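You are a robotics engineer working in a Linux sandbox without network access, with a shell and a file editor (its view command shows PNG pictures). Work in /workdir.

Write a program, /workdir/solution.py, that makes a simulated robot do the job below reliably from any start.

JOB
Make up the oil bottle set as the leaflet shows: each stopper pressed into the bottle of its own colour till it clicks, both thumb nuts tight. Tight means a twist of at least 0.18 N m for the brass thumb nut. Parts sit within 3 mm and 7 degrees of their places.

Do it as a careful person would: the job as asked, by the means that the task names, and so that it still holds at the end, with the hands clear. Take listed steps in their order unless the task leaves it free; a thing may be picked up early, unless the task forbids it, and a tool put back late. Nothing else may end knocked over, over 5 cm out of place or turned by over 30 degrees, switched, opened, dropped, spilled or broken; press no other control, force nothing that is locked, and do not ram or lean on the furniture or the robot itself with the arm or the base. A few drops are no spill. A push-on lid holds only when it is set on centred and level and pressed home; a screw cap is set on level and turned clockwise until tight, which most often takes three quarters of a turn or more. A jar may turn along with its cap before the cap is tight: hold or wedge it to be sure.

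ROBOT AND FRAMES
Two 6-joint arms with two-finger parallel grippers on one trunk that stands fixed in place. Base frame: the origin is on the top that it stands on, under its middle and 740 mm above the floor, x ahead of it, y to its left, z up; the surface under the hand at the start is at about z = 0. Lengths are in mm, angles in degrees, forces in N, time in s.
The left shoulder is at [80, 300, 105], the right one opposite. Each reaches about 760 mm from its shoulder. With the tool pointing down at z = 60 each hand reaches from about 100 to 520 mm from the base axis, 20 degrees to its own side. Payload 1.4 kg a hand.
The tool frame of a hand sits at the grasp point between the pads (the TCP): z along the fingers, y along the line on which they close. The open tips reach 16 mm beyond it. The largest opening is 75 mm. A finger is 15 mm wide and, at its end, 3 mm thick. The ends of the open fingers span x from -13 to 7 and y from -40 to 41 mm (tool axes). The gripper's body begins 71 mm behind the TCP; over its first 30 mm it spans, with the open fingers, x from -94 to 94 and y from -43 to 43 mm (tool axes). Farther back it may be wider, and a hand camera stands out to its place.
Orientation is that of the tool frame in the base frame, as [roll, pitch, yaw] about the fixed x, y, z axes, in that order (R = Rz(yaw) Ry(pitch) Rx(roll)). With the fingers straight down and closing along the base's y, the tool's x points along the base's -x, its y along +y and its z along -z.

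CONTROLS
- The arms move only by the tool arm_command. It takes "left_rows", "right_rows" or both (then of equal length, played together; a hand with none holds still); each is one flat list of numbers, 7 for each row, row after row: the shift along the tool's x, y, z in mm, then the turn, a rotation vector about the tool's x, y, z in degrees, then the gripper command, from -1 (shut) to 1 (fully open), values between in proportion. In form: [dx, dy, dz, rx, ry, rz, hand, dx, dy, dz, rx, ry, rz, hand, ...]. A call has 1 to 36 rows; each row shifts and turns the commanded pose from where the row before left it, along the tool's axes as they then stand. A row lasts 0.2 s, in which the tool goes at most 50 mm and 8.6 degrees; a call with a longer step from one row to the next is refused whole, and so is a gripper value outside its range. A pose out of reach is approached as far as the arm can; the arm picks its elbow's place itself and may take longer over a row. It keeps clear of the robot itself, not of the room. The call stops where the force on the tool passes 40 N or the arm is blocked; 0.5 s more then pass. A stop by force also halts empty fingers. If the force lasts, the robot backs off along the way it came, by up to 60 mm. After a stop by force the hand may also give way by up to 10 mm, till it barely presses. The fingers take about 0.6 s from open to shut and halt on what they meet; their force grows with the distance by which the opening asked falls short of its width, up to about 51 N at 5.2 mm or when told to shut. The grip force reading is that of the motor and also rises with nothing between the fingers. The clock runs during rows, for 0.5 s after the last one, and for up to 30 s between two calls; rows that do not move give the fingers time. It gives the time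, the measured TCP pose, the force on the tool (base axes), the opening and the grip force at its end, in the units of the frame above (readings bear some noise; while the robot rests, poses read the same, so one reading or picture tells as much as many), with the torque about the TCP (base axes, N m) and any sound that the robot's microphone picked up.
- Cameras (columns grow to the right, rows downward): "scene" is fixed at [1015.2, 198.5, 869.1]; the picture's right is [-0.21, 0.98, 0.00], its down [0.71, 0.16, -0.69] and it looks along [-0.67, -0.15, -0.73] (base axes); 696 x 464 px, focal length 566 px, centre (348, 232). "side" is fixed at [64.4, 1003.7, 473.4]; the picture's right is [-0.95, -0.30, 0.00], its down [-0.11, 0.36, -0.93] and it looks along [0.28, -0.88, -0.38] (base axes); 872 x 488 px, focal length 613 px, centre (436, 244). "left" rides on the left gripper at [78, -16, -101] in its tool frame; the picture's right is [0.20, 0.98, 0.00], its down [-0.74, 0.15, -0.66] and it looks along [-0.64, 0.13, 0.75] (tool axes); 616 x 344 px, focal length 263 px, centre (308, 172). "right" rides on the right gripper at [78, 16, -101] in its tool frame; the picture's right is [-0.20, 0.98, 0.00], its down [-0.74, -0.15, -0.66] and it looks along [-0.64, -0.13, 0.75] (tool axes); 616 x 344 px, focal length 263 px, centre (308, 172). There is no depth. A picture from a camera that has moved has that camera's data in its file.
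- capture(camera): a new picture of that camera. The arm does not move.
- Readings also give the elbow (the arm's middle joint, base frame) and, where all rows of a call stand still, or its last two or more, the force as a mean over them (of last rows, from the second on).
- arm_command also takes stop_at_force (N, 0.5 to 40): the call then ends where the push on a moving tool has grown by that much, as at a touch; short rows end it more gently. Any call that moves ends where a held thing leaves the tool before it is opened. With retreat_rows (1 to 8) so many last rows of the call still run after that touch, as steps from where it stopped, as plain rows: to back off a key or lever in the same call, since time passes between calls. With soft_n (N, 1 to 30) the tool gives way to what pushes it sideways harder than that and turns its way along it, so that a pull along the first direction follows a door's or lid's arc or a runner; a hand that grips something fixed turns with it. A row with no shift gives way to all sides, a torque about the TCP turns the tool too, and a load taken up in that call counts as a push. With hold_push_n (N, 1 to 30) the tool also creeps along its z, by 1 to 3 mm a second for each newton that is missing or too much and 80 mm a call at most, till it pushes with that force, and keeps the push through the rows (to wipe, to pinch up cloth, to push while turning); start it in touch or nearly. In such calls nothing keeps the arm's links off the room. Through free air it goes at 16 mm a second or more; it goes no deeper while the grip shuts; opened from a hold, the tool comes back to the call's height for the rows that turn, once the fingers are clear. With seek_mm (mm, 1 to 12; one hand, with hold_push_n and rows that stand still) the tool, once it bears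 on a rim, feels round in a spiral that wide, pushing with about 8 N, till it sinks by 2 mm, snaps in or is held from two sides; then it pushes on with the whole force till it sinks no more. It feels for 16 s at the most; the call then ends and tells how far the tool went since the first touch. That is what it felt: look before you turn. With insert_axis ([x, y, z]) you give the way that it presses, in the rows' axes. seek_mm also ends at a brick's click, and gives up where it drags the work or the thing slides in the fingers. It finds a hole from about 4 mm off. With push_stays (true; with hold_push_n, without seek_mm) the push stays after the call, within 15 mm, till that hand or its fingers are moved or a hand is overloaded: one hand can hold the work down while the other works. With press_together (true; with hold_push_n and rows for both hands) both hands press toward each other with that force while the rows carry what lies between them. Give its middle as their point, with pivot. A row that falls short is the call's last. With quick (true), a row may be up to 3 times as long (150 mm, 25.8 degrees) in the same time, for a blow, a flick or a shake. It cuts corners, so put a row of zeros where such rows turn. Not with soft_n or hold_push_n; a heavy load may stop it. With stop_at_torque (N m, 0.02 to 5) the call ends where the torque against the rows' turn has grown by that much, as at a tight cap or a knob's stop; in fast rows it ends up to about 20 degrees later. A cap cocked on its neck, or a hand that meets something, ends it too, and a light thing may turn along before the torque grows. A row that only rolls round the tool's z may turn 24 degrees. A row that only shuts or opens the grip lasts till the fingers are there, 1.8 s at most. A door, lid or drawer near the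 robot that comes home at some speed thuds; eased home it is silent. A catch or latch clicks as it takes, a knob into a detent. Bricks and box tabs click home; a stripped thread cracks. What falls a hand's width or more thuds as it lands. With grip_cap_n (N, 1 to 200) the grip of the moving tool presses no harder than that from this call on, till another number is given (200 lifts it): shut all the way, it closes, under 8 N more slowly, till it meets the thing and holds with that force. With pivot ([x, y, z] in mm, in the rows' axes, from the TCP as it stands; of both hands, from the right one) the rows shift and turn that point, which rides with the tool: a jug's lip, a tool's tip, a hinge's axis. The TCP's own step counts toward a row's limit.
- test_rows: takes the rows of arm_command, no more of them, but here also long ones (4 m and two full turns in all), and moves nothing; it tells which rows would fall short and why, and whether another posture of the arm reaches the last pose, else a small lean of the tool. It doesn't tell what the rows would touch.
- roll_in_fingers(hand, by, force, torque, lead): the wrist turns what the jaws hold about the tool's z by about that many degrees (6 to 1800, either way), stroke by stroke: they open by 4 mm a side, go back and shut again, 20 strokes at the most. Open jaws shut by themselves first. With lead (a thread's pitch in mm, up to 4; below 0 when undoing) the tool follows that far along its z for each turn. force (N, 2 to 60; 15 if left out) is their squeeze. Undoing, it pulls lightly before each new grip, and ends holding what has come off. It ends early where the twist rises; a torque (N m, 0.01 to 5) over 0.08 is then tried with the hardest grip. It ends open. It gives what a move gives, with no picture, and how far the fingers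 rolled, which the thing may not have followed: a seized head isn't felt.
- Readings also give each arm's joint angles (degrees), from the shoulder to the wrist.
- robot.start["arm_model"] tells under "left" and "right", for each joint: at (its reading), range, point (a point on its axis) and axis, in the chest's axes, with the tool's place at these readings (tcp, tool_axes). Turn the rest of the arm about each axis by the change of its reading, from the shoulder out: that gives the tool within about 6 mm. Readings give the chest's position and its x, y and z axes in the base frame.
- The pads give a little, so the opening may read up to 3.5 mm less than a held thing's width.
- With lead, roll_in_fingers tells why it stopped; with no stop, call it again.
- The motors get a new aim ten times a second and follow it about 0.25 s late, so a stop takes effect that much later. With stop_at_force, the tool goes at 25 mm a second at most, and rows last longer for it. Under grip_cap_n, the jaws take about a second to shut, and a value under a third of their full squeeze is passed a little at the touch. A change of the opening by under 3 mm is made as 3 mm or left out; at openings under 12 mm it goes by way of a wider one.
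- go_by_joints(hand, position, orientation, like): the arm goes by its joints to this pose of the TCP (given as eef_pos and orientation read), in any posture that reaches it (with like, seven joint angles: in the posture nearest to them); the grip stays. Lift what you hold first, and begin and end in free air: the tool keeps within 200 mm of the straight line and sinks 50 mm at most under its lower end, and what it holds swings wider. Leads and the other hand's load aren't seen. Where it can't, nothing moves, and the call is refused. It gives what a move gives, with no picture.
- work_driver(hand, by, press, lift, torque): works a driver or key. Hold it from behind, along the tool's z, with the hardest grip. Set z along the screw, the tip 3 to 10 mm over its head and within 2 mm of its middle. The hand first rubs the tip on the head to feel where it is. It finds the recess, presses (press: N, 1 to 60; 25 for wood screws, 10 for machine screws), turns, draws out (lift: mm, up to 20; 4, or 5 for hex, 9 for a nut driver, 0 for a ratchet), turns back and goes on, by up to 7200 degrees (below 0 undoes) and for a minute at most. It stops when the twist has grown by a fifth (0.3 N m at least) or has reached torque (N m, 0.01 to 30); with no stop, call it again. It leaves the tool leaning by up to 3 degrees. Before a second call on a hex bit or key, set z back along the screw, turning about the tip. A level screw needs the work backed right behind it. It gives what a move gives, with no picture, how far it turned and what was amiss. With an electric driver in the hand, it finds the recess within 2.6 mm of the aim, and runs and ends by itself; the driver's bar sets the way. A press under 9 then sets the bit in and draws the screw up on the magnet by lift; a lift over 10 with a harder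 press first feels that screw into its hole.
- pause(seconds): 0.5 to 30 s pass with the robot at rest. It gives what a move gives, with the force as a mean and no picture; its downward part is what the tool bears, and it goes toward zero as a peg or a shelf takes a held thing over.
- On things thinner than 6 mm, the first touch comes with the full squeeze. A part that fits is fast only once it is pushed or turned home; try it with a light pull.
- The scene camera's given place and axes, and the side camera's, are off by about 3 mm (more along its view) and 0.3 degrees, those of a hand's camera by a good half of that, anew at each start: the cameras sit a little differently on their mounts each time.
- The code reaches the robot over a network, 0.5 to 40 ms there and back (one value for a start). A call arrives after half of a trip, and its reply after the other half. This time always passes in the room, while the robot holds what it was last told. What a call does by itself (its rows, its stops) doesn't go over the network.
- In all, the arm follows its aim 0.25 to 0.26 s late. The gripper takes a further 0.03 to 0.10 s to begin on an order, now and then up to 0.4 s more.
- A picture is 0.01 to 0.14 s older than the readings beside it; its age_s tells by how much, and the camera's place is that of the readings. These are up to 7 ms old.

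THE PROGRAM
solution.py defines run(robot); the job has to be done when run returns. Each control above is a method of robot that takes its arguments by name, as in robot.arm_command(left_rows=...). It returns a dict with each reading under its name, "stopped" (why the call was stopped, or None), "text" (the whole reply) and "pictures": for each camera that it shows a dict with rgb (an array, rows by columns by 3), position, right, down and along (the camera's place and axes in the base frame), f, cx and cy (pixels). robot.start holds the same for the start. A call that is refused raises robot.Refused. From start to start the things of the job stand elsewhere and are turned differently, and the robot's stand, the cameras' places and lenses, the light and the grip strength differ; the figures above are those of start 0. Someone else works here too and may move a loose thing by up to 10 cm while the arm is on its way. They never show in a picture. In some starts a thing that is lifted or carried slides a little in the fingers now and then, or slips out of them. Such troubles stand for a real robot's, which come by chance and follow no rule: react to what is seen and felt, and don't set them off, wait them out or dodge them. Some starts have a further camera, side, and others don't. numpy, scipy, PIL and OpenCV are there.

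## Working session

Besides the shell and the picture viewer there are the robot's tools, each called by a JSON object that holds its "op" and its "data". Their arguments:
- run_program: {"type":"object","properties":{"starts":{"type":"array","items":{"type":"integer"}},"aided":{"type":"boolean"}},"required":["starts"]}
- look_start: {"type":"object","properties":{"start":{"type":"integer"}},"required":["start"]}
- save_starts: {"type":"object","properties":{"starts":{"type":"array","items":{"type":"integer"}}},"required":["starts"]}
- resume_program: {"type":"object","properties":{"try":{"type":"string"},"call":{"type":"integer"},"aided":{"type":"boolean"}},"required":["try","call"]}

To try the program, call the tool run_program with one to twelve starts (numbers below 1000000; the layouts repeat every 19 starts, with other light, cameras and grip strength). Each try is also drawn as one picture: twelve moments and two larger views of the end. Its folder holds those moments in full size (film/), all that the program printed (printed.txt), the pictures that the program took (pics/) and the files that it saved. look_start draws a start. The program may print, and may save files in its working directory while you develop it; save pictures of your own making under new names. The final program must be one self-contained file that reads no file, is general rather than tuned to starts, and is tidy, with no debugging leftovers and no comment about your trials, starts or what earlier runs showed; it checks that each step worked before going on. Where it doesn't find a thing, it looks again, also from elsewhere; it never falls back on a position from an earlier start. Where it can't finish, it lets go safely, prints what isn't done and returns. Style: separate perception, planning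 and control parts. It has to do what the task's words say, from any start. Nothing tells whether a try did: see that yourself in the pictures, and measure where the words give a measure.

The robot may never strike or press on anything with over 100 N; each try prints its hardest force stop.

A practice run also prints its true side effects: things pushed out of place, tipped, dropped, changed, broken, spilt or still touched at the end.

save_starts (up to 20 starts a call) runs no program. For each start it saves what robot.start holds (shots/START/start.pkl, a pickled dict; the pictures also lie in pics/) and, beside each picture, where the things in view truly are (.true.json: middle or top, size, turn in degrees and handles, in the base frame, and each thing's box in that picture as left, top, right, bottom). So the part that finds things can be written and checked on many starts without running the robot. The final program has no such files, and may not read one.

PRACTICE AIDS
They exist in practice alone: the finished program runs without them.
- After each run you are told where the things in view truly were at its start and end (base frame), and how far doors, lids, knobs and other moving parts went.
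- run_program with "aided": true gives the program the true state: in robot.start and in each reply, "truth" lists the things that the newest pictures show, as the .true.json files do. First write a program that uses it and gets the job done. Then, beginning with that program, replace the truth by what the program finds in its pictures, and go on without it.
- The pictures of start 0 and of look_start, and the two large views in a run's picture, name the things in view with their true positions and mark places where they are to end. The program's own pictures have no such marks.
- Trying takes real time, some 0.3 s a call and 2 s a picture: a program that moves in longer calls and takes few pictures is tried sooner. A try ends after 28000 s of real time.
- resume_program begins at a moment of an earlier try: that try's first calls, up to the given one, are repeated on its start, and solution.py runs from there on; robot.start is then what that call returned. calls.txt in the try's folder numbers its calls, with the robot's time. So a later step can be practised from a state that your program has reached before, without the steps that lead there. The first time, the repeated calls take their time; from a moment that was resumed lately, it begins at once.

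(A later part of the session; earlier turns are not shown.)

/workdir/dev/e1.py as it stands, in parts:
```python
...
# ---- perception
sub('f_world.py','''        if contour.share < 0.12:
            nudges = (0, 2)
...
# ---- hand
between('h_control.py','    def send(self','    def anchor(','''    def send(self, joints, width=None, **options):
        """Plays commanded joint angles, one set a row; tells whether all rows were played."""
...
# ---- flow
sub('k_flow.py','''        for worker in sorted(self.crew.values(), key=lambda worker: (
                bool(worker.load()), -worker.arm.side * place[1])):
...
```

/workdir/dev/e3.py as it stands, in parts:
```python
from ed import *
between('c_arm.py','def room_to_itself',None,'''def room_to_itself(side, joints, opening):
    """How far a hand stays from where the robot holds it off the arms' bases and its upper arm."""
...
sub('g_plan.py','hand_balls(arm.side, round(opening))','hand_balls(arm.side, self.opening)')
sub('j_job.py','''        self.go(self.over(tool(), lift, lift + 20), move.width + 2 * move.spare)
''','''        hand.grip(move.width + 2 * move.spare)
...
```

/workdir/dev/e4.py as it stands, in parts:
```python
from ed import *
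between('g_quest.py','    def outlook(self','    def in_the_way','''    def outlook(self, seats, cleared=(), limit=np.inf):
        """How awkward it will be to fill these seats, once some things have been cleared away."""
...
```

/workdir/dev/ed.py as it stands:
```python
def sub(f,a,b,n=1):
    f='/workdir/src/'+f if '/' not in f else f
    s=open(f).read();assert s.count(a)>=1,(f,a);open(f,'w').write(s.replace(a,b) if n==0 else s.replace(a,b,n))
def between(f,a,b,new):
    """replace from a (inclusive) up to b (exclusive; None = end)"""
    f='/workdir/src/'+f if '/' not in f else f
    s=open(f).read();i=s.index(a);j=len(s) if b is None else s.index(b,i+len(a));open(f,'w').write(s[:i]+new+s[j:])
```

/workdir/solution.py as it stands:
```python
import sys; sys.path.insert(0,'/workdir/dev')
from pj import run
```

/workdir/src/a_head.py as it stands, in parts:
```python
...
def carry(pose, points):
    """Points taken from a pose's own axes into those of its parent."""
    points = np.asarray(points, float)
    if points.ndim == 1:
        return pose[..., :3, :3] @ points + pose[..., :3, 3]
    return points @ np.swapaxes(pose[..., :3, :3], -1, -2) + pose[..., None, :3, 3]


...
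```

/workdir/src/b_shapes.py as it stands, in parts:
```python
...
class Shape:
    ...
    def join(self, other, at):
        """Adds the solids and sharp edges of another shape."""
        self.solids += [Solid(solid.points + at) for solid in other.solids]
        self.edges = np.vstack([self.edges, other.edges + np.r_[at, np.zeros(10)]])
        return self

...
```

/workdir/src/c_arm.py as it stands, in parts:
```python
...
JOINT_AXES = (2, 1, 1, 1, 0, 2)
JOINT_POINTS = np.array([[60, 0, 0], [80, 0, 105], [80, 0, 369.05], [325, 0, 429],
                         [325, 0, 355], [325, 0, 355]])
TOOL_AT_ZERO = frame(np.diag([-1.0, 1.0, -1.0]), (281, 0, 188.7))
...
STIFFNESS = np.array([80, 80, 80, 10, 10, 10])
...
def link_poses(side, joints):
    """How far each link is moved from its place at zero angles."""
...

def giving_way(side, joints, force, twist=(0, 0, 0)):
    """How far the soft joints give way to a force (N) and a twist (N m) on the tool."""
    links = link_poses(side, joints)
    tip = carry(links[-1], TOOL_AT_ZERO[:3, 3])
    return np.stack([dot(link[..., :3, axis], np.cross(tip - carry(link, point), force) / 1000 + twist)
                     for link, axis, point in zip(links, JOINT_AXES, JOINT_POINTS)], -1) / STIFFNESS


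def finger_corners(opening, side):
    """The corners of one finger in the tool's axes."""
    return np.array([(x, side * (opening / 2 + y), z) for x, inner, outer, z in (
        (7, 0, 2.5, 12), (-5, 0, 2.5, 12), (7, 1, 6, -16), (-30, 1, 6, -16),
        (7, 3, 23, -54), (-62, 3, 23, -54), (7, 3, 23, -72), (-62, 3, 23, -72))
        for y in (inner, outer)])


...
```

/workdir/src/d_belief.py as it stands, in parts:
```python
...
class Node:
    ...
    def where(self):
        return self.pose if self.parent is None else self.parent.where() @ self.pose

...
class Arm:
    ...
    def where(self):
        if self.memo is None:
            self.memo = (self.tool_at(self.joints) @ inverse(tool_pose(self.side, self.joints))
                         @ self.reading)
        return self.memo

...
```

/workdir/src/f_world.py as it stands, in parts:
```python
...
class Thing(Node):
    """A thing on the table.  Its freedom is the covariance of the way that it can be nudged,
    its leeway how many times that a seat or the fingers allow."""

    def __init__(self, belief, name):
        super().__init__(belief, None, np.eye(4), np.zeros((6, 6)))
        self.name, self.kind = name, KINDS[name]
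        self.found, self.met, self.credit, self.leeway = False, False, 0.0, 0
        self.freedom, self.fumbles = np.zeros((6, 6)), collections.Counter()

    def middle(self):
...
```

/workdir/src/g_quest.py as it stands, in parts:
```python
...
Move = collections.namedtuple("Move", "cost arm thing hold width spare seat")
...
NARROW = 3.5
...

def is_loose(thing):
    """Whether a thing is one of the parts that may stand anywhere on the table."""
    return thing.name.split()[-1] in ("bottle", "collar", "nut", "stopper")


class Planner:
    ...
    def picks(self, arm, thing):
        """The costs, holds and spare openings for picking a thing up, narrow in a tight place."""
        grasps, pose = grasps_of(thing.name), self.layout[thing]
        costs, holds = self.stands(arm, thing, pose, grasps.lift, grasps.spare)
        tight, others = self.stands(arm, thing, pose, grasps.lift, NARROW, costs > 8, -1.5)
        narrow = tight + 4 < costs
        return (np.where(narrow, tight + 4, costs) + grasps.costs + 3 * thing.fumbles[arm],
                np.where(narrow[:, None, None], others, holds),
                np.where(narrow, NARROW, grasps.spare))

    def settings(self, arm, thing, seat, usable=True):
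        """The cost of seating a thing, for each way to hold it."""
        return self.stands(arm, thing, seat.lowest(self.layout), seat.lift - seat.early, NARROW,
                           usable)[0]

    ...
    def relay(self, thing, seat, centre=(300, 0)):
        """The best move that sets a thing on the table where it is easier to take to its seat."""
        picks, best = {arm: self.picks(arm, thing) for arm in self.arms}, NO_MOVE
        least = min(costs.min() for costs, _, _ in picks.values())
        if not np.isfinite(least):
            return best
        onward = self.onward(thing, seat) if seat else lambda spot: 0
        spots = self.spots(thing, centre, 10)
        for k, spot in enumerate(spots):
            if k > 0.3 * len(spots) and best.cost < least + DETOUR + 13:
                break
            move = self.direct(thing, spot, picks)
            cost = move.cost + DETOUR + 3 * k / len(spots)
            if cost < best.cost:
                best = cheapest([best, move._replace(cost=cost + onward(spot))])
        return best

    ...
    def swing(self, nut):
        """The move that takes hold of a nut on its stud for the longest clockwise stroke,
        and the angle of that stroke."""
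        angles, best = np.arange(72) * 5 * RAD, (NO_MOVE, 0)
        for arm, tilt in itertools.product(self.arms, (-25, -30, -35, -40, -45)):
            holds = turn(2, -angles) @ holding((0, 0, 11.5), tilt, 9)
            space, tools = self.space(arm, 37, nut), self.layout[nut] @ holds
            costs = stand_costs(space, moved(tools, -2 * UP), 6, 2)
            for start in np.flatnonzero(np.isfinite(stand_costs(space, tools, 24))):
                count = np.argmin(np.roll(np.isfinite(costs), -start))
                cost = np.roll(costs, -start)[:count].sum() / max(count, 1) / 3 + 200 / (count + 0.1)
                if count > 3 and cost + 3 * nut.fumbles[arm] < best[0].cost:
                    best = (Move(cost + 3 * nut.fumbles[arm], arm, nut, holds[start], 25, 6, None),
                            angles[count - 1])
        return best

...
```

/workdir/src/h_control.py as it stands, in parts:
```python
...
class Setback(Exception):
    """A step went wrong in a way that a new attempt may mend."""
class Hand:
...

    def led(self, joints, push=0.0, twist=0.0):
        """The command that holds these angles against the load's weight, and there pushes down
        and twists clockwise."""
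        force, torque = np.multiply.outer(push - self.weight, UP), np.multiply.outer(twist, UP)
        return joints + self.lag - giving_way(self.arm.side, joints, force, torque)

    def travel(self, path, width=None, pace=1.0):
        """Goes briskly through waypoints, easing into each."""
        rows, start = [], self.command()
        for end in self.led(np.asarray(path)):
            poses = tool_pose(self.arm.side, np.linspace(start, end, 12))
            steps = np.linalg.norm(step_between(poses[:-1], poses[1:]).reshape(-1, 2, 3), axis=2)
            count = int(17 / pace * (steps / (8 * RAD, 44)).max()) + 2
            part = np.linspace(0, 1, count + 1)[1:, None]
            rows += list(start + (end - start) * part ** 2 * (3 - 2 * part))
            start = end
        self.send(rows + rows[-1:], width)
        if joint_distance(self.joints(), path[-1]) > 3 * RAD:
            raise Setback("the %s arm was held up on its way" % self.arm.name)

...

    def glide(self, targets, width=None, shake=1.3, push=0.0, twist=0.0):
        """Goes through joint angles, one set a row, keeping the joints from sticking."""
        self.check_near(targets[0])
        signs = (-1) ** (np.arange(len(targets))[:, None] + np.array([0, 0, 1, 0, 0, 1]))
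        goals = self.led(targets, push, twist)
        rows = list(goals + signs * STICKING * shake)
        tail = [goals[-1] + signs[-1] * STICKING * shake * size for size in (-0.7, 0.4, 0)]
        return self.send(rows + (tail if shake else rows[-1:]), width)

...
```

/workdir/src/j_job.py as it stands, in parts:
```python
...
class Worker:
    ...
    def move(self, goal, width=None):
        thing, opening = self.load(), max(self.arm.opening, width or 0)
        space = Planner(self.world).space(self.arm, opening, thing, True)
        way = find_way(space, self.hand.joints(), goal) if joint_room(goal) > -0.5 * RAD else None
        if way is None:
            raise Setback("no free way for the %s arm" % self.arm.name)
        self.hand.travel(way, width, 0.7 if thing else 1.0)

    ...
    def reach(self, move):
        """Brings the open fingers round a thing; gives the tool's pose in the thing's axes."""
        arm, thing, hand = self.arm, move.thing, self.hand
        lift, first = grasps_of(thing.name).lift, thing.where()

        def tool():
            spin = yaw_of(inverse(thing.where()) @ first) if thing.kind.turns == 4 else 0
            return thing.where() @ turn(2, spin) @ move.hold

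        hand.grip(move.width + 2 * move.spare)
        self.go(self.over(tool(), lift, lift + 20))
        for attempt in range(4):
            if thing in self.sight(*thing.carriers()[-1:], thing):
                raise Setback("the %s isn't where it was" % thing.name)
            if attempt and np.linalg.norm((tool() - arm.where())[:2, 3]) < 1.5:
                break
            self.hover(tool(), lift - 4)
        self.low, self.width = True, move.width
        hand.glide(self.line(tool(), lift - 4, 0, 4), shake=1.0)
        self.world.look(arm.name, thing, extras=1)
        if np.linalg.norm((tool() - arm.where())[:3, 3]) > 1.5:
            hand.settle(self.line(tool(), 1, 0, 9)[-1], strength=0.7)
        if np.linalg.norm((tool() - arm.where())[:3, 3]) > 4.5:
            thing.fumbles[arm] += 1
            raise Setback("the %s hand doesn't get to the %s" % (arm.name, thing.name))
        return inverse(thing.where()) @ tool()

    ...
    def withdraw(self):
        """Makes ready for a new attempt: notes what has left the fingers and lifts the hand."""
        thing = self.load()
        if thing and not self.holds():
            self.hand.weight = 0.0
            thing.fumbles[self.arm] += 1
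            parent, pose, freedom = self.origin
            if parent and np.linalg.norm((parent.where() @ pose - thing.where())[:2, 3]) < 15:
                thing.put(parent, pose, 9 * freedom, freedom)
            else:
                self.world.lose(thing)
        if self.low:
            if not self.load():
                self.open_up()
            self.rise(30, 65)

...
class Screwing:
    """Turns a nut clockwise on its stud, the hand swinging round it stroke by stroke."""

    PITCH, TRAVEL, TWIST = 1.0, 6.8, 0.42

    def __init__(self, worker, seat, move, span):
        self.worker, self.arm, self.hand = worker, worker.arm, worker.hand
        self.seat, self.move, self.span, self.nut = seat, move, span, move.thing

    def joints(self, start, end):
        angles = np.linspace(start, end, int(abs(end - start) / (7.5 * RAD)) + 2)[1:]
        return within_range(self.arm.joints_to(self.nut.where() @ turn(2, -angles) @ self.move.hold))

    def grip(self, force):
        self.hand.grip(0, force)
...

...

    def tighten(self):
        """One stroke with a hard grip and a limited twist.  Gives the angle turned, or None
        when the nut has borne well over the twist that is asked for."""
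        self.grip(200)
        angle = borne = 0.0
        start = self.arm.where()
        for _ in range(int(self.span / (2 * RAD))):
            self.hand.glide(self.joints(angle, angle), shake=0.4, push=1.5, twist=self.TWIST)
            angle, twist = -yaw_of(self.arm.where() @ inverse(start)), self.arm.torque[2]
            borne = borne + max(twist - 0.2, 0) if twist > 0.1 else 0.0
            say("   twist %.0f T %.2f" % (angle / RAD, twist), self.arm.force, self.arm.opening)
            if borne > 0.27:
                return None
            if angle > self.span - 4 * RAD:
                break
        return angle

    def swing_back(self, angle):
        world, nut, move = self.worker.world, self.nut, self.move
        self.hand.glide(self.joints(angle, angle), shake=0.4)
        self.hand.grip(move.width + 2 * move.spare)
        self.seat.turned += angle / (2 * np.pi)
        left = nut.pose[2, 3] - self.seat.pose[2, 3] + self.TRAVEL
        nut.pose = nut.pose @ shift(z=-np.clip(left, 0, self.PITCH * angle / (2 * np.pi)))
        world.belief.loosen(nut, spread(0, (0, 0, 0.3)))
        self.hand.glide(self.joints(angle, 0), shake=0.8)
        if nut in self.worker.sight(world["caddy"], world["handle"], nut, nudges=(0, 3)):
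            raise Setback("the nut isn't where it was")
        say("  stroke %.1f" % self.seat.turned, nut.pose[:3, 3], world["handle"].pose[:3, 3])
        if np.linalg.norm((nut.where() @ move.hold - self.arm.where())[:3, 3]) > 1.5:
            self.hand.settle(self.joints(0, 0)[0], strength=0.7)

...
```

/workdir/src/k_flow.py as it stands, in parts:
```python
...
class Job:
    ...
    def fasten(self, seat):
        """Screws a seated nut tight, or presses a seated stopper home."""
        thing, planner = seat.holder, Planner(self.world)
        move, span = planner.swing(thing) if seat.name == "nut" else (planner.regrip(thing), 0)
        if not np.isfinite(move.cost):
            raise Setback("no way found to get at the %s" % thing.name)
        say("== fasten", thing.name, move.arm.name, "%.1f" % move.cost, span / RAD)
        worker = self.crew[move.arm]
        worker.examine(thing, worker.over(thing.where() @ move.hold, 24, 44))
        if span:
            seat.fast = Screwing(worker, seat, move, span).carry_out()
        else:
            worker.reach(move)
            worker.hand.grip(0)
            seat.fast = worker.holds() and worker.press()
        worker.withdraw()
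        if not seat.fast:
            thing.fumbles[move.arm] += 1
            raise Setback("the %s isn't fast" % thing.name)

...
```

```bash
cd /workdir; cat > /tmp/e.py <<'E'
import sys; sys.path.insert(0,'/workdir/dev')
from ed import *
sub('f_world.py','self.freedom, self.fumbles = np.zeros((6, 6)), collections.Counter()','self.freedom, self.fumbles = np.zeros((6, 6)), []')
sub('f_world.py','''    its leeway how many times that a seat or the fingers allow."""''','''    its leeway how many times that a seat or the fingers allow.  Its fumbles are the arms that
    failed at it, each with the pose of its tool."""''')
sub('g_quest.py','''def is_loose(thing):''','''def wariness(thing, arm, tools):
    """A cost for tool poses like those in which an arm has failed at a thing."""
    return sum(2 + 7 * np.exp(((tools[..., :3, :3] * tool[:3, :3]).sum((-1, -2)) - 3) / 0.15)
               for fumbler, tool in thing.fumbles if fumbler is arm)


def is_loose(thing):''')
between('g_quest.py','        narrow = tight + 4 < costs','    def settings(','''        narrow = tight + 4 < costs
        holds = np.where(narrow[:, None, None], others, holds)
        costs = np.minimum(tight + 4, costs) + grasps.costs + wariness(thing, arm, pose @ holds)
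        return costs, holds, np.where(narrow, NARROW, grasps.spare)

''')
between('g_quest.py','                if count > 3 and cost + 3 * nut','        return best','''                cost += wariness(nut, arm, tools[start])
                if count > 3 and cost < best[0].cost:
                    best = Move(cost, arm, nut, holds[start], 25, 6, None), angles[count - 1]
''')
between('j_job.py','        if np.linalg.norm((tool() - arm.where())[:3, 3]) > 4.5:','            raise Setback("the %s hand doesn','''        if np.linalg.norm((tool() - arm.where())[:3, 3] / (4, 4, 7.5)) > 1:
            thing.fumbles.append((arm, tool()))
''')
sub('j_job.py','            thing.fumbles[self.arm] += 1\n','            thing.fumbles.append((self.arm, self.arm.where()))\n')
sub('k_flow.py','            thing.fumbles[move.arm] += 1\n','            thing.fumbles.append((move.arm, thing.where() @ move.hold))\n')
between('j_job.py','    def tighten(self):','    def swing_back','''    def tighten(self):
        """One stroke with a hard grip, in steps that shorten as the twist grows.  Gives the angle
        turned, or None once the nut has borne well over the twist that makes it tight."""
        self.grip(200)
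        angle, twists = 0.0, [0.0] * 5
        while angle < self.span - 3 * RAD:
            angle += np.clip((2.6 * self.TIGHT - twists[-1]) / STIFFNESS[-1], 0.8 * RAD, 3 * RAD)
            self.hand.glide(self.joints(angle, angle), shake=0.4, push=1.5)
            twists.append(self.arm.torque[2])
            say("   twist %.0f T %.2f" % (angle / RAD, twists[-1]), self.arm.force, self.arm.opening)
            if min(twists[-2:]) > 1.8 * self.TIGHT or np.mean(twists[-5:]) > 1.55 * self.TIGHT:
                return None
        return angle

''')
sub('j_job.py','PITCH, TRAVEL, TWIST = 1.0, 6.8, 0.42','PITCH, TRAVEL, TIGHT = 1.0, 6.8, 0.18')
between('h_control.py','    def led(self','    def travel','''    def led(self, joints, push=0.0):
        """The command that holds these angles against the load's weight and pushes down there."""
        force = np.multiply.outer(push - self.weight, UP)
        return joints + self.lag - giving_way(self.arm.side, joints, force)

''')
sub('h_control.py','shake=1.3, push=0.0, twist=0.0):','shake=1.3, push=0.0):')
sub('h_control.py','self.led(targets, push, twist)','self.led(targets, push)')
between('c_arm.py','def giving_way','def finger_corners','''def giving_way(side, joints, force):
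    """How far the soft joints give way to a force (N) on the tool."""
    links = link_poses(side, joints)
    tip = carry(links[-1], TOOL_AT_ZERO[:3, 3])
    return np.stack([dot(link[..., :3, axis], np.cross(tip - carry(link, point), force) / 1000)
                     for link, axis, point in zip(links, JOINT_AXES, JOINT_POINTS)], -1) / STIFFNESS


''')
E
python /tmp/e.py; cat > dev/build.py <<'E'
"""builds solution.py from src/"""
import glob,sys,re
parts=[]
for f in sorted(glob.glob('/workdir/src/[a-z]_*.py')):
    parts.append(''.join(l for l in open(f) if not l.lstrip().startswith('say(')).strip('\n'))
text='\n\n\n'.join(parts)+'\n'
compile(text,'solution.py','exec')
out=sys.argv[1] if len(sys.argv)>1 else '/workdir/solution.py'
open(out,'w').write(text)
print(len(text.split('\n')),'lines;',sum(len(l)>100 for l in text.split('\n')),'long')
E
python dev/build.py /tmp/sol.py; python -c "
import sys;sys.path.insert(0,'/tmp');import sol;print(sol.run)"; python -m pyflakes /tmp/sol.py 2>&1 | head; cat dev/rec.py; cat src/e_vision.py
```

```text
2712 lines; 46 long
<function run at 0x7f5a93510360>
python3.13: No module named pyflakes
import pickle,time,numpy as np,cv2
class Recorder:
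    """Wraps the robot and logs every call (dev only)."""
    def __init__(s,robot):
        s._r=robot;s.start=robot.start;s.Refused=robot.Refused;s.n=0;s.f=open('log.pk','wb');s.note=None;s.truth=robot.start.get('truth');s._w('start',{},robot.start)
    def _w(s,name,kw,r):
        r={k:v for k,v in r.items()}
        if r.get('truth'): s.truth=r['truth']
        r['pictures']={k:{**p,'rgb':cv2.imencode('.png',np.asarray(p['rgb']),[cv2.IMWRITE_PNG_COMPRESSION,1])[1]} for k,p in (r.get('pictures') or {}).items()}
        pickle.dump(dict(n=s.n,name=name,kw=kw,r=r,note=s.note() if s.note else None),s.f);s.f.flush()
    def __getattr__(s,name):
        def call(**kw):
            r=getattr(s._r,name)(**kw);s.n+=1;s._w(name,kw,r);return r
        return call
def read_log(path,pics=True):
    out=[]
    with open(path+'/log.pk','rb') as f:
        while True:
            try: e=pickle.load(f)
            except (EOFError,pickle.UnpicklingError): break
            if pics:
                for p in e['r']['pictures'].values(): p['rgb']=cv2.imdecode(p['rgb'],1)
            out.append(e)
    return out
# ======================================================================
# Perception: fitting a shape to a picture
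# ======================================================================
def ramp(value, zero, one):
    return np.clip((value - zero) / (one - zero), 0, 1)


def likeness(tones, paint):
    """How much tones (lightness, redness, blueness) look like a paint, from 0 to 1."""
    light, red, blue = cv2.split(cv2.GaussianBlur(tones, (0, 0), 1) if paint == "white" else tones)
    colour, hue = cv2.cartToPolar(red, -blue, angleInDegrees=True)
    tests = {
        "oak": ((colour, 0.2, 0.31), (hue, 32, 42), (hue, 78, 69), (light, -2, -1.4)),
        "beech": ((colour, 0.08, 0.16), (colour + 0.15 * light, 0.45, 0.3), (hue, 30, 42),
                  (hue, 78, 68)),
        "brass": ((colour + 0.5 * light.clip(0), 0.3, 0.5), (hue, 61, 69), (hue, 115, 100)),
        "pale": ((colour, 0.07, 0.14), (colour + 0.3 * light, 0.4, 0.3), (hue, 38, 48),
                 (hue, 85, 72), (light, -1.0, -0.4)),
        "dark": ((colour, 0.16, 0.28), (hue, 12, 24), (hue, 60, 51), (light, -0.1, -0.45)),
        "green": ((red, -0.06, -0.14), (blue, 0.02, -0.05)),
        "blue": ((blue - red, 0.15, 0.3), (blue, 0.03, 0.12)),
        "black": ((light, -0.5, -1.1), (red, -0.02, 0.07), (blue, -0.5, -0.3)),
        "white": ((red, 0.015, 0.04), (colour, 0.26, 0.16), (light, -1.0, -0.5)),
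    }[paint]
    return np.min([ramp(*test) for test in tests], 0)


class Lens:
    """How a camera sees points that are given in its axes."""

    def __init__(self, data, blockers):
        self.focal, self.centre = data["f"], np.array([data["cx"], data["cy"]]) - 0.5
        self.size = np.array(np.shape(data["rgb"])[1::-1])
        self.blockers, self.balls = blockers, np.zeros((0, 4))

    def project(self, points):
        return points[..., :2] / np.maximum(points[..., 2:], 10) * self.focal + self.centre

    def rays(self, pixels):
        pixels = np.asarray(pixels, float)
        return np.concatenate([(pixels - self.centre) / self.focal, 0 * pixels[..., :1] + 1], -1)

    def shows(self, points):
        """Which points, in the camera's axes, lie in the picture and not behind the robot."""
        shown = (points[:, 2] > 25) & (np.abs(self.project(points) - self.size / 2)
                                       < self.size / 2 - 4).all(1)
        for solid in self.blockers:
            shown[shown] = ~solid.hides(points[shown], np.zeros(3), 2.0)
        sight = unit(points[shown])
        along = sight @ self.balls[:, :3].T
        hit = dot(self.balls[:, :3], self.balls[:, :3]) - along ** 2 < self.balls[:, 3] ** 2
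        shown[shown] = ~(hit & (along > 0) & (along < dot(sight, points[shown])[:, None])).any(1)
        return shown


class Picture(Lens):
    """A camera's picture, prepared for finding edges and paints."""

    def __init__(self, data, camera, blockers):
        super().__init__(data, blockers)
        self.camera, self.maps = camera, {}
        self.rgb = np.asarray(data["rgb"], np.float32)
        self.channels = self.rgb @ np.float32([[1 / 3, 0.7, -0.5], [1 / 3, 0, 1], [1 / 3, -0.7, -0.5]])

    def is_far_from(self, thing):
        """Whether a pixel covers more than about a millimetre of a thing."""
        return np.linalg.norm(thing.middle() - self.camera.where()[:3, 3]) > 1.1 * self.focal

    def tones(self):
        """Each pixel's lightness, redness and blueness against those of the table."""
        if "tones" not in self.maps:
            logs = np.log(cv2.GaussianBlur(self.rgb, (0, 0), 0.6) + 10)
            tones = logs @ np.float32([[1 / 3, 1, 0], [1 / 3, -1, -1], [1 / 3, 0, 1]])
            pixels = np.mgrid[0:self.size[0]:6, 0:self.size[1]:6].reshape(2, -1).T
            pose = self.camera.where()
            rays = self.rays(pixels) @ pose[:3, :3].T
            ground = pose[:3, 3] - rays * pose[2, 3] / np.minimum(rays[:, 2:], -1e-3)
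            bare = (np.abs(ground[:, :2] - (270, 50)) < (380, 650)).all(1)
            bare[bare] = self.shows(carry(inverse(pose), ground[bare]))
            self.maps["tones"] = tones - self.camera.table_tone(
                tones[pixels[bare, 1], pixels[bare, 0]])
        return self.maps["tones"]

    def paint(self, name):
        """How much each pixel looks like a paint, from 0 to 1."""
        if name not in self.maps:
            self.maps[name] = likeness(self.tones(), name)
        return self.maps[name]

    def flow(self):
        """The edges' strength (up to 1) and direction, as twice their angle."""
        if "flow" not in self.maps:
            smooth = cv2.GaussianBlur(self.channels, (0, 0), 0.7)
            gx, gy = (cv2.Sobel(smooth, cv2.CV_32F, *way, scale=1 / 8) for way in ((1, 0), (0, 1)))
            xx, yy, xy = (cv2.transform(a * b, np.ones((1, 3))) for a, b in ((gx, gx), (gy, gy), (gx, gy)))
            norm = xx + yy + (1.5 + 0.03 * smooth[..., 0]) ** 2
            self.maps["flow"] = np.dstack([(xx - yy) / norm, 2 * xy / norm])
        return self.maps["flow"]

    def blurred(self, name, blur):
        if (name, blur) not in self.maps:
            image = self.flow() if name == "flow" else self.paint(name)
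            self.maps[name, blur] = cv2.GaussianBlur(image, (0, 0), blur) if blur > 1 else image
        return self.maps[name, blur]


def sample(image, pixels):
    """The image's values at an array of rows of pixels."""
    return cv2.remap(image, pixels.astype(np.float32), None, cv2.INTER_LINEAR,
                     borderMode=cv2.BORDER_REPLICATE)


def unhidden(points, things):
    """Which points, in a camera's axes, lie behind none of these things (kind, pose)."""
    free, sight = np.ones(len(points), bool), unit(points)
    for kind, pose in things:
        middle = carry(pose, kind.middle)
        along = sight @ middle
        near = free & (middle @ middle - along ** 2 < kind.size ** 2 / 4)
        near &= along - kind.size / 2 < dot(sight, points)
        if near.any():
            back = inverse(pose)
            own = carry(back, points[near])
            free[near] = ~np.any([solid.hides(own, back[:3, 3], 0.7) for solid in kind.shape.solids], 0)
    return free


class Contour:
    """The points on a shape's edges that a picture should show, at a pose in the camera's axes."""

    def __init__(self, picture, shape, pose, others=(), most=400):
        self.picture = picture
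        eye = inverse(pose)[:3, 3]
        points, across, paints, outer = shape.outline(eye)

        def thinned(keep, count):
            return keep[np.linspace(0, len(keep) - 1, min(count, len(keep))).astype(int)]

        def exposed(keep):
            near = points[keep] + unit(eye - points[keep]) * 1.5
            return keep[~np.any([solid.hides(near, eye, -0.5) for solid in shape.solids], 0)]

        def in_view(keep):
            keep = keep[picture.shows(carry(pose, points[keep]))]
            return keep[unhidden(carry(pose, points[keep]), others)]

        whole = exposed(thinned(np.arange(len(points)), 2 * most))
        keep = in_view(whole)
        self.share = len(keep) / max(len(whole), 1)
        if 5 < len(keep) < most / 4 and len(points) > 2 * most > 500:
            keep = exposed(in_view(np.arange(len(points))))
        keep = thinned(keep, most)
        self.points, self.across = points[keep], across[keep]
        self.paints, self.outer = paints[keep], outer[keep]

    def __len__(self):
        return len(self.points)

    def absorb(self, other, pose):
        """Adds the points of another contour, which has this pose in the first one's axes."""
        self.points = np.vstack([self.points, carry(pose, other.points)])
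        self.across = np.vstack([self.across, other.across @ pose[:3, :3].T])
        self.paints, self.outer = np.r_[self.paints, other.paints], np.r_[self.outer, other.outer]

    def drawn(self, pose, pick=slice(None)):
        """The pixels of the points and the edges' normals there, at one pose or at many."""
        across = self.across[pick] @ np.swapaxes(pose[..., :2, :3], -1, -2)
        return self.picture.project(carry(pose, self.points[pick])), unit(across)

    def slopes(self, pose):
        """How far each pixel moves, in its two axes, for a step of the pose."""
        seen = carry(pose, self.points)
        lens = np.zeros((len(seen), 2, 3))
        lens[:, 0, 0] = lens[:, 1, 1] = 1
        lens[:, :, 2] = -seen[:, :2] / seen[:, 2:]
        lens = lens * (self.picture.focal / seen[:, 2, None, None]) @ pose[:3, :3]
        return np.concatenate([np.cross(self.points[:, None], lens), lens], 2)

    def scores(self, poses, blur, most=90):
        """How well the edges and paints agree with the picture at each pose."""
        pick = np.unique(np.linspace(0, len(self) - 1, most).astype(int))
        pixels, normals = self.drawn(poses, pick)
        flow = sample(self.picture.blurred("flow", blur), pixels)
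        nx, ny = normals[..., 0], normals[..., 1]
        score = (flow[..., 0] * (nx * nx - ny * ny) + flow[..., 1] * 2 * nx * ny) * blur ** 0.6
        for paint in set(self.paints[pick]) - {PAINTS.index("crease")}:
            image, mine = self.picture.blurred(PAINTS[paint], blur), self.paints[pick] == paint
            aside = normals[:, mine] * (0.8 + blur * 0.7)
            score[:, mine] += 0.7 * (sample(image, pixels[:, mine] - aside) - 0.6
                                     * self.outer[pick][mine] * sample(image, pixels[:, mine] + aside))
        return score.mean(1)

    def offsets(self, pose, reach):
        """How far along its normal each point's nearest edge lies, and how clear that is."""
        pixels, normals = self.drawn(pose)
        steps = np.arange(-reach - 1.5, reach + 1.51, 0.5)
        line = pixels[:, None] + normals[:, None] * steps[:, None]
        along = normals[:, None, ::-1] * (1, -1)
        values = sum(sample(self.picture.channels, line + along * k) for k in (-1, 0, 1)) / 3
        rise = np.linalg.norm(values[:, 4:] + values[:, 3:-1] - values[:, 1:-3] - values[:, :-4],
                              axis=2) / 2
        clear = (rise / (0.04 * values[:, 2:-2, 0] + 2.5))[:, 1:-1]
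        steps = steps[3:-3]
        clear = (clear > 0.8) * clear ** 2 / (clear ** 2 + 4)
        clear *= (rise[:, 1:-1] >= rise[:, :-2]) & (rise[:, 1:-1] > rise[:, 2:])
        best = (clear * np.exp(-(steps / reach) ** 2 * 1.4)).argmax(1)
        rows = np.arange(len(best))
        before, peak, after = (rise[rows, best + k] for k in range(3))
        fine = 0.25 * (before - after) / np.minimum(before - 2 * peak + after, -1e-6)
        return steps[best] + np.clip(fine, -0.5, 0.5), clear[rows, best]


def root_of(covariance):
    values, vectors = np.linalg.eigh(covariance)
    return vectors * np.sqrt(np.maximum(values, 0))


def search(contour, pose, covariance, effort=1200):
    """The best-scoring pose within the uncertainty about a pose, coarse to fine; and its score."""
    root = root_of(covariance)
    moves = contour.slopes(pose) @ root
    sizes, ways = np.linalg.eigh(np.einsum("nai,naj->ij", moves, moves) / len(moves))
    sizes, root = np.sqrt(np.maximum(sizes, 1e-9)), root @ ways
    blur = 1
    while blur < 16 and np.prod(np.maximum(1, 2.2 * sizes / blur)) > effort:
        blur *= 2
    random = np.random.default_rng(0)
    count = int(np.clip(3 * np.prod(np.maximum(1, 2.2 * sizes / blur)), 40, effort))
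    tries = random.normal(size=(count, 6)) * 1.35 * (sizes > 0.3 * blur)
    tries[0] = 0
    for blur in [b for b in (16, 8, 4, 2, 1) if b <= blur] + [1]:
        steps = tries @ root.T
        poses = pose @ frame(rot(steps[:, :3]), steps[:, 3:])
        scores = contour.scores(poses, blur)
        best = np.argsort(0.006 * dot(tries, tries) - scores)[:8]
        found = poses[best[0]], scores[best[0]]
        jitter = random.normal(size=(effort // 50, 8, 6)) * np.minimum(0.7, 0.6 * blur / sizes)
        jitter[0] = 0
        tries = (tries[best] + jitter).reshape(-1, 6)
    return found


class Fit:
    """A contour's pose, drawn onto the picture's edges from a start, under a prior."""

    def __init__(self, contour, start, prior, covariance, reaches=(3, 2.5, 2)):
        self.contour, self.pose = contour, start
        for reach in reaches:
            offsets, clear = contour.offsets(self.pose, reach)
            pixels, normals = contour.drawn(self.pose)
            slopes = np.einsum("na,nai->ni", normals, contour.slopes(self.pose))
            length = len(np.unique((pixels / 3).astype(int), axis=0))
            trust = np.sqrt(20 * length) / len(contour) / (0.25 * reach) ** 2
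            away, step = step_between(self.pose, prior), np.zeros(6)
            for _ in range(4):
                weights = trust * clear / (1 + ((offsets - slopes @ step) / (0.25 * reach)) ** 2)
                self.information = (slopes.T * weights) @ slopes
                pull = (slopes.T * weights) @ offsets
                step = away + covariance @ np.linalg.solve(
                    np.eye(6) + self.information @ covariance, pull - self.information @ away)
            self.pose, self.pull = nudged(self.pose, step), pull - self.information @ step
        self.length = length
        self.matched = np.mean((np.abs(offsets - slopes @ step) < 0.9) * np.minimum(2.5 * clear, 1))
        away = step_between(self.pose, prior)
        self.surprise = away @ np.linalg.solve(covariance + spread(0.1, 0.2), away)

    def painted(self):
        """How much of what lies just inside the contour has the right paint."""
        contour = self.contour
        pixels, normals = contour.drawn(self.pose)
        inside = [sample(contour.picture.paint(PAINTS[paint]),
                         (pixels - 1.5 * normals)[None, contour.paints == paint])[0]
                  for paint in set(contour.paints) - {PAINTS.index("crease")}]
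        return min([part.mean() for part in inside if len(part) > 0.2 * len(contour)], default=0)

    def measurement(self):
        """The pose, information and pull for the filter, less what the shapes may be off."""
        soften = np.linalg.inv(np.eye(6) + self.information @ spread(0.1, 0.15))
        return self.pose, soften @ self.information, soften @ self.pull


class Camera(Node):
    """A camera that is fixed in the room or rides on an arm."""

    def __init__(self, belief, data, arm=None):
        axes = np.array([data["right"], data["down"], data["along"]]).T
        pose = frame(Rotation.from_matrix(axes).as_matrix(), data["position"])
        if arm:
            super().__init__(belief, arm, inverse(arm.reading) @ pose, spread(0.2, 1.8))
        else:
            super().__init__(belief, None, pose, spread(0.35, (3, 3, 6)))
        self.data, self.tones = data, []

    def blockers(self, opening):
        back = inverse(self.pose)
        return [Solid(carry(back, solid.points)) for solid in gripper_solids(opening)]

    def lens(self, opening=None):
        return Lens(self.data, self.blockers(opening) if self.parent else [])

    def develop(self, data):
        return Picture(data, self, self.blockers(self.parent.opening) if self.parent else [])

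    def table_tone(self, tones):
        """The table's tone in a picture, from pixels that look at it or at things on it."""
        usual = np.median(self.tones, 0) if self.tones else np.zeros(3)
        grey = tones[np.abs(tones[:, 1:] - usual[1:]).max(1) < (0.08 if self.tones else 0.22)]
        if len(grey) > 150:
            self.tones.append(np.r_[np.percentile(grey[:, 0], 60), np.median(grey[:, 1:], 0)])
            return np.float32(self.tones[-1])
        return np.float32(usual if self.tones else (4.8, 0, 0))
```

{"op": "run_program", "data": {"starts": [19,20,21,23], "aided": true}}

```text
start 19: the program ran to its end; ended at 2413 s after 1171 calls; force stops 0; side effects: os nut on the floor; picture: runs/034_start19/film.png
truly, at the start (base frame, mm): oak caddy middle [474.0, -5.0, 105.0], turned -173.0 degrees; pale divider middle [293.0, 317.0, 34.0], turned -105.0 degrees; dark divider middle [340.0, 305.0, 34.0], turned -105.0 degrees; oak handle middle [502.0, 249.0, 29.0], turned -91.0 degrees; green oil bottle middle [240.0, -205.0, 64.0], turned -124.0 degrees; cork drip collar middle [387.0, 126.0, 6.0], turned -111.0 degrees; black oil bottle middle [447.0, -152.0, 64.0], turned -54.0 degrees; cork drip collar middle [159.0, 40.0, 6.0], turned 124.0 degrees; white oil bottle middle [549.0, -287.0, 64.0], turned -80.0 degrees; cork drip collar middle [386.0, -281.0, 6.0], turned -167.0 degrees; blue oil bottle middle [431.0, -367.0, 64.0], turned -115.0 degrees; cork drip collar middle [253.0, 73.0, 6.0], turned -116.0 degrees; brass thumb nut middle [157.0, 183.0, 8.0], turned 25.0 degrees; brass thumb nut middle [275.0, 477.0, 8.0], turned -100.0 degrees; green stopper middle [427.0, 482.0, 14.0], turned -87.0 degrees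; black stopper middle [452.0, 338.0, 13.0], turned 179.0 degrees
truly, at the end (base frame, mm): oak caddy middle [289.0, -79.0, 105.0], turned 160.0 degrees; pale divider middle [289.0, -79.0, 38.0], turned 159.0 degrees; dark divider middle [289.0, -79.0, 38.0], turned 70.0 degrees; oak handle middle [290.0, -79.0, 191.0], turned -20.0 degrees; green oil bottle middle [308.0, -116.0, 74.0], turned -113.0 degrees; cork drip collar middle [326.0, -62.0, 106.0], turned 76.0 degrees; black oil bottle middle [250.0, -98.0, 74.0], turned -20.0 degrees; cork drip collar middle [307.0, -118.0, 106.0], turned -111.0 degrees; white oil bottle middle [328.0, -62.0, 74.0], turned -22.0 degrees; cork drip collar middle [271.0, -38.0, 106.0], turned 139.0 degrees; blue oil bottle middle [271.0, -41.0, 74.0], turned -107.0 degrees; cork drip collar middle [251.0, -100.0, 106.0], turned -123.0 degrees; brass thumb nut middle [366.0, -107.0, 205.0], turned -172.0 degrees; brass thumb nut middle [-616.0, -331.0, -728.0], turned 49.0 degrees; green stopper middle [308.0, -116.0, 140.0], turned 76.0 degrees; black stopper middle [250.0, -98.0, 140.0], turned 27.0 degrees
Setback: the collar isn't where it was
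Setback: the black stopper doesn't come to rest in its place
Setback: the blue stopper isn't where it was
Setback: the nut isn't in its place
Setback: the caddy or the nut can't be found
Setback: the caddy or the nut can't be found
Setback: the caddy or the nut can't be found
Setback: the caddy or the nut can't be found
Setback: the caddy or the nut can't be found
Setback: the caddy or the nut can't be found
Not done: the nut isn't in place.

start 20: the program ran to its end; ended at 1998 s after 1043 calls; force stops 0; side effects: none; picture: runs/034_start20/film.png
truly, at the start (base frame, mm): oak caddy middle [449.0, 47.0, 105.0], turned 180.0 degrees; pale divider middle [290.0, 213.0, 34.0], turned -92.0 degrees; dark divider middle [338.0, 211.0, 34.0], turned -92.0 degrees; oak handle middle [477.0, 329.0, 29.0], turned -90.0 degrees; green oil bottle middle [329.0, -78.0, 64.0], turned 164.0 degrees; cork drip collar middle [333.0, -237.0, 6.0], turned -26.0 degrees; black oil bottle middle [521.0, -149.0, 64.0], turned -83.0 degrees; cork drip collar middle [583.0, -237.0, 6.0], turned 54.0 degrees; white oil bottle middle [256.0, -205.0, 64.0], turned 153.0 degrees; cork drip collar middle [179.0, -417.0, 6.0], turned -61.0 degrees; blue oil bottle middle [281.0, -339.0, 64.0], turned 158.0 degrees; cork drip collar middle [455.0, -387.0, 6.0], turned -37.0 degrees; brass thumb nut middle [252.0, 451.0, 8.0], turned -120.0 degrees; brass thumb nut middle [417.0, 497.0, 8.0], turned -14.0 degrees; green stopper middle [447.0, -100.0, 14.0], turned -51.0 degrees; black stopper middle [317.0, 410.0, 14.0], turned -175.0 degrees
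truly, at the end (base frame, mm): oak caddy middle [215.0, -17.0, 105.0], turned -92.0 degrees; pale divider middle [215.0, -17.0, 38.0], turned -92.0 degrees; dark divider middle [215.0, -16.0, 38.0], turned -2.0 degrees; oak handle middle [216.0, -16.0, 191.0], turned 88.0 degrees; green oil bottle middle [246.0, 12.0, 74.0], turned 177.0 degrees; cork drip collar middle [244.0, -45.0, 106.0], turned 139.0 degrees; black oil bottle middle [244.0, -46.0, 74.0], turned -91.0 degrees; cork drip collar middle [247.0, 12.0, 107.0], turned 141.0 degrees; white oil bottle middle [185.0, 15.0, 74.0], turned 180.0 degrees; cork drip collar middle [182.0, -49.0, 106.0], turned 56.0 degrees; blue oil bottle middle [182.0, -47.0, 74.0], turned -92.0 degrees; cork drip collar middle [186.0, 15.0, 106.0], turned 52.0 degrees; brass thumb nut middle [218.0, 65.0, 205.0], turned 0.0 degrees; brass thumb nut middle [212.0, -99.0, 205.0], turned 154.0 degrees; green stopper middle [246.0, 12.0, 140.0], turned 104.0 degrees; black stopper middle [244.0, -46.0, 140.0], turned 149.0 degrees
The set is made up.

start 21: the program ran to its end; ended at 1235 s after 697 calls; force stops 0; side effects: none; picture: runs/034_start21/film.png
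truly, at the start (base frame, mm): oak caddy middle [248.0, 31.0, 105.0], turned 39.0 degrees; pale divider middle [296.0, 264.0, 34.0], turned -83.0 degrees; dark divider middle [343.0, 271.0, 34.0], turned -83.0 degrees; oak handle middle [493.0, 302.0, 29.0], turned -87.0 degrees; green oil bottle middle [204.0, -403.0, 64.0], turned 43.0 degrees; cork drip collar middle [414.0, 21.0, 6.0], turned -6.0 degrees; black oil bottle middle [522.0, -309.0, 64.0], turned 13.0 degrees; cork drip collar middle [460.0, -474.0, 6.0], turned -110.0 degrees; white oil bottle middle [519.0, -159.0, 64.0], turned 132.0 degrees; cork drip collar middle [324.0, -186.0, 6.0], turned 84.0 degrees; blue oil bottle middle [416.0, -143.0, 64.0], turned 30.0 degrees; cork drip collar middle [81.0, -64.0, 6.0], turned -173.0 degrees; brass thumb nut middle [231.0, 275.0, 8.0], turned 94.0 degrees; brass thumb nut middle [190.0, 215.0, 8.0], turned -27.0 degrees; green stopper middle [507.0, 85.0, 13.0], turned 156.0 degrees; black stopper middle [437.0, 119.0, 14.0], turned -123.0 degrees
truly, at the end (base frame, mm): oak caddy middle [213.0, 2.0, 105.0], turned -51.0 degrees; pale divider middle [213.0, 1.0, 38.0], turned -51.0 degrees; dark divider middle [213.0, 2.0, 38.0], turned -141.0 degrees; oak handle middle [493.0, 302.0, 29.0], turned -87.0 degrees; green oil bottle middle [217.0, 44.0, 74.0], turned 126.0 degrees; cork drip collar middle [256.0, -3.0, 106.0], turned -14.0 degrees; black oil bottle middle [255.0, -4.0, 74.0], turned 129.0 degrees; cork drip collar middle [210.0, -41.0, 106.0], turned 20.0 degrees; white oil bottle middle [171.0, 6.0, 74.0], turned -141.0 degrees; cork drip collar middle [217.0, 44.0, 107.0], turned 76.0 degrees; blue oil bottle middle [209.0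, -40.0, 74.0], turned -51.0 degrees; cork drip collar middle [170.0, 6.0, 106.0], turned 92.0 degrees; brass thumb nut middle [231.0, 275.0, 8.0], turned 94.0 degrees; brass thumb nut middle [190.0, 215.0, 8.0], turned -27.0 degrees; green stopper middle [507.0, 85.0, 13.0], turned 156.0 degrees; black stopper middle [296.0, 133.0, 14.0], turned 53.0 degrees
Setback: no way found to take the next part to its place
Setback: no way found to take the next part to its place
Setback: no way found to take the next part to its place
Setback: the black stopper doesn't go in
Setback: the black stopper doesn't go in
Setback: the black bottle isn't where it was
Setback: the left arm was held up on its way
Setback: the black bottle isn't where it was
Setback: the left arm was held up on its way
Setback: no way found to take the next part to its place
Setback: no free way for the left arm
Setback: no free way for the left arm
Setback: no free way for the left arm
Setback: no free way for the left arm
Setback: no free way for the left arm
Setback: no free way for the left arm
Setback: no free way for the left arm
Not done: the black bottle isn't in place.
Not done: the black stopper isn't in place.
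Not done: the green stopper isn't in place.
Not done: the blue stopper isn't in place.
Not done: the white stopper isn't in place.
Not done: the handle isn't in place.
Not done: the nut isn't in place.
Not done: the nut isn't in place.

start 23: the program ran to its end; ended at 667 s after 387 calls; force stops 0; side effects: none; picture: runs/034_start23/film.png
truly, at the start (base frame, mm): oak caddy middle [320.0, 42.0, 105.0], turned 2.0 degrees; pale divider middle [231.0, 315.0, 34.0], turned -90.0 degrees; dark divider middle [279.0, 315.0, 34.0], turned -90.0 degrees; oak handle middle [437.0, 343.0, 29.0], turned -93.0 degrees; green oil bottle middle [131.0, 131.0, 64.0], turned 2.0 degrees; cork drip collar middle [558.0, -93.0, 6.0], turned -20.0 degrees; black oil bottle middle [235.0, -381.0, 64.0], turned -9.0 degrees; cork drip collar middle [43.0, -162.0, 6.0], turned -132.0 degrees; white oil bottle middle [498.0, -293.0, 64.0], turned -111.0 degrees; cork drip collar middle [361.0, -294.0, 6.0], turned 175.0 degrees; blue oil bottle middle [487.0, 18.0, 64.0], turned -61.0 degrees; cork drip collar middle [261.0, -111.0, 6.0], turned -177.0 degrees; brass thumb nut middle [206.0, 198.0, 8.0], turned -56.0 degrees; brass thumb nut middle [263.0, 519.0, 8.0], turned 14.0 degrees; green stopper middle [456.0, 202.0, 14.0], turned 171.0 degrees; black stopper middle [518.0, 393.0, 14.0], turned 3.0 degrees
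truly, at the end (base frame, mm): oak caddy middle [320.0, 42.0, 105.0], turned 2.0 degrees; pale divider middle [320.0, 42.0, 38.0], turned 2.0 degrees; dark divider middle [320.0, 42.0, 38.0], turned 92.0 degrees; oak handle middle [437.0, 343.0, 29.0], turned -93.0 degrees; green oil bottle middle [290.0, 69.0, 74.0], turned 92.0 degrees; cork drip collar middle [558.0, -93.0, 6.0], turned -20.0 degrees; black oil bottle middle [350.0, 71.0, 74.0], turned 93.0 degrees; cork drip collar middle [352.0, 15.0, 106.0], turned 108.0 degrees; white oil bottle middle [293.0, 11.0, 74.0], turned 1.0 degrees; cork drip collar middle [291.0, 69.0, 106.0], turned -138.0 degrees; blue oil bottle middle [353.0, 13.0, 74.0], turned -88.0 degrees; cork drip collar middle [351.0, 72.0, 106.0], turned 65.0 degrees; brass thumb nut middle [206.0, 198.0, 8.0], turned -56.0 degrees; brass thumb nut middle [263.0, 519.0, 8.0], turned 14.0 degrees; green stopper middle [456.0, 202.0, 14.0], turned 171.0 degrees; black stopper middle [518.0, 393.0, 14.0], turned 3.0 degrees
Setback: no free way for the right arm
Setback: no free way for the right arm
Setback: no free way for the right arm
Setback: no free way for the right arm
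Setback: no free way for the right arm
Setback: no free way for the right arm
Setback: no free way for the right arm
Setback: no free way for the right arm
Setback: no free way for the right arm
Setback: no free way for the right arm
Setback: no free way for the right arm
Setback: no free way for the right arm
Setback: no free way for the right arm
Setback: no free way for the right arm
Setback: no free way for the right arm
Setback: no free way for the right arm
Setback: no free way for the right arm
Setback: no free way for the right arm
Setback: no free way for the right arm
Setback: no free way for the right arm
Setback: no free way for the right arm
Not done: the collar isn't in place.
Not done: the black stopper isn't in place.
Not done: the green stopper isn't in place.
Not done: the blue stopper isn't in place.
Not done: the white stopper isn't in place.
Not done: the handle isn't in place.
Not done: the nut isn't in place.
Not done: the nut isn't in place.
```

```bash
cd /workdir; df -h /workdir | tail -1; python dev/sm.py 034 | cut -c1-2500; for s in 19 20; do grep -E "twist|fasten" runs/034_start$s/say.txt | awk '{ if ($4=="twist") printf "%s:%s ", $5,$7; else printf "\n%s ", $0 }' | cut -c1-900; done
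```

```text
/dev/vda        252G  5.5G   76G   7% /
034_start19 1933s <#9 stand [290.0 -80.0 -0.0] 160.0> | cadL> rel(0.92,p12) | paldivL rel(None,p34) | dardivL | blabotR f f f f rel(0.89,p88) | grebotR | blubotR | whibotR | colR f f | colR | colR {#378p176 the collar isn't where it was} | colR | colL | blastoL> | blastoL {#501p232 the black stopper doesn't come to rest in its place} f f s11 | grestoL s27 | blustoL {#601p281 the blue stopper isn't where it was} | blustoL s19 | whistoL s23 | hanL | nutR FR130 | nutL T0.30 <#928 heard: thud, thud> <#929 heard: thud, thud> rel(False,p382) {#935p386 the nut isn't in its place} <#945 search ['nut']> <#947 search ['nut']> <#949 search ['nut']> <#952 search ['nut']> <#954 search ['nut']> <#957 search ['nut']> <#959 search ['nut']> <#961 search ['nut']> <#963 search ['nut']> <#965 search ['nut']> {#967p402 the caddy or the nut can't be found} <#977 search ['nut']> <#979 search ['nut']> <#982 search ['nut']> <#985 search ['nut']> <#988 search ['nut']> <#991 search ['nut']> <#994 search ['nut']> <#997 search ['nut']> <#1000 search ['nut']> <#1002 search ['nut']> {#1005p418 the caddy or the nut can't be found} <#1015 search ['nut']> <#1017 search ['nut']> <#1020 search ['nut']> <#1023 search ['nut']> <#1026 search ['nut']> <#1029 search ['nut']> <#1032 search ['nut']> <#1035 search ['nut']> <#1037 search ['nut']> <#1039 search ['nut']> {#1042p434 the caddy or the nut can't be found} <#1052 search ['nut']> <#1055 search ['nut']> <#1058 search ['nut']> <#1062 search ['nut']> <#1065 search ['nut']> <#1068 search ['nut']> <#1071 search ['nut']> <#1074 search ['nut']> <#1076 search ['nut']> <#1079 search ['nut']> {#1081p450 the caddy or the nut can't be found} <#1091 search ['nut']> <#1093 search ['nut']> <#1097 search ['nut']> <#1100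 search ['nut']> <#1103 search ['nut']> <#1103 search ['nut']> <#1105 search ['nut']> <#1107 search ['nut']> <#1110 search ['nut']> <#1113 search ['nut']> {#1116p465 the caddy or the nut can't be found} <#1126 search ['nut']> <#1129 search ['nut']> <#1131 search ['nut']> <#1133 search ['nut']> <#1136 search ['nut']> <#1138 search ['nut']> <#1141 search ['nut']> <#1143 search ['nut']> <#1145 search ['nut']> <#1148 search ['nut']> {#1151p481 the caddy or the nut can't be found}
034_start20 1909s <#9 stand [210.0 -20.0 -0.0] 90.0> | cadR> rel(0.94,p13) | paldivL rel(None,p33) | dardivL | blabotR | grebotL | blubotR | whibotR | colR f f | colR | colR | colR | blastoL f s15 | grestoL s19 rel(0.95,p214) | blustoL> rel(0.53,p223) | blustoL s23 | whistoL <#573 cut:the arm would meet the robot's body; sho> <#575 cut:the arm would meet the robot's body; sho> <#577 cut:the arm would meet the robot's body; sho> <#579 cut:the arm would meet the robot's body; sho> s31 | hanL | nutL FL119 | nutL T0.28 FL110 T0.30
034_start21 1125s <#9 stand [210.0 -0.0 0.0] -50.00000000000001> | cadL> rel(0.92,p12) | paldivL rel(None,p30) | dardivL f | blabotR | grebotR f | blubotR | whibotR | colL {#294p129 no way found to take the next part to its place} {#313p138 no way found to take the next part to its place} {#332p147 no way found to take the next part to its place} | colL | colR | colR rel(0.88,p192) | blastoL f f f f f f {#525p241 the black stopper doesn't go in} f f f f f f {#621p298 the black stopper doesn't go in} {#631p306 the black bottle isn't where it was} {#636p310 the left arm was held up on its way} {#642p315 the black bottle isn't where it was} {#647p319 the left arm was held up on its way} rel(False,p326) {#660p326 no way found to take the next part to its place} {#667p331 no free way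 for the left arm} {#671p335 no free way for the left arm} {#675p339 no free way for the left arm} {#679p343 no free way for the left arm} {#683p347 no free way for the left arm} {#687p351 no free way for the left arm} {#691p355 no free way for the left arm}
034_start23 632s | paldivL rel(None,p30) | dardivL | blabotR | grebotL | blubotR | whibotR | colL | colR | colR <#309 cut:the arm would meet the robot's body; sho> <#312 cut:the arm would meet the robot's body; sho> <#315 cut:the arm would meet the robot's body; sho> | colR {#345p149 no free way for the right arm} {#347p151 no free way for the right arm} {#349p153 no free way for the right arm} {#351p155 no free way for the right arm} {#353p157 no free way for the right arm} {#355p159 no free way for the right arm} {#357p161 no free way for the right arm} {#357p161 no free way for the right arm} {#359p163 no free way for the right arm} {#361p165 no free way for the right arm} {#363p167 no free way for the right arm} {#365p169 no free way for the right arm} {#367p171 no free way for the right arm} {#369p173 no free way for the right arm} {#371p175 no free way for the right arm} {#373p177 no free way for the right arm} {#375p179 no free way for the right arm} {#377p181 no free way for the right arm} {#379p183 no free way for the right arm} {#381p185 no free way for the right arm} {#383p187 no free way for the right arm}

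1146 #748 p345 == fasten nut right 8.6 130.0 3:0.29 4:0.08 6:0.10 8:0.18 10:0.07 12:0.19 14:0.19 15:0.18 17:0.26 18:0.22 19:0.23 21:0.29 22:0.29 23:0.31 24:0.30 

1010 #654 p283 == fasten nut left 9.0 119.99999999999999 3:0.13 5:0.12 7:0.16 8:0.14 10:0.12 12:0.19 14:0.18 15:0.20 17:0.19 19:0.20 20:0.24 21:0.22 23:0.22 24:0.28 25:0.26 27:0.28 28:0.32 28:0.28 
1442 #849 p324 == fasten nut left 9.8 110.0 3:0.09 5:0.11 7:0.11 9:0.11 11:-0.04 14:0.03 16:0.01 19:0.02 22:0.04 24:0.13 26:0.19 28:0.22 29:0.23 30:0.28 31:0.29 32:0.25 34:0.29 35:0.27 36:0.30 
```

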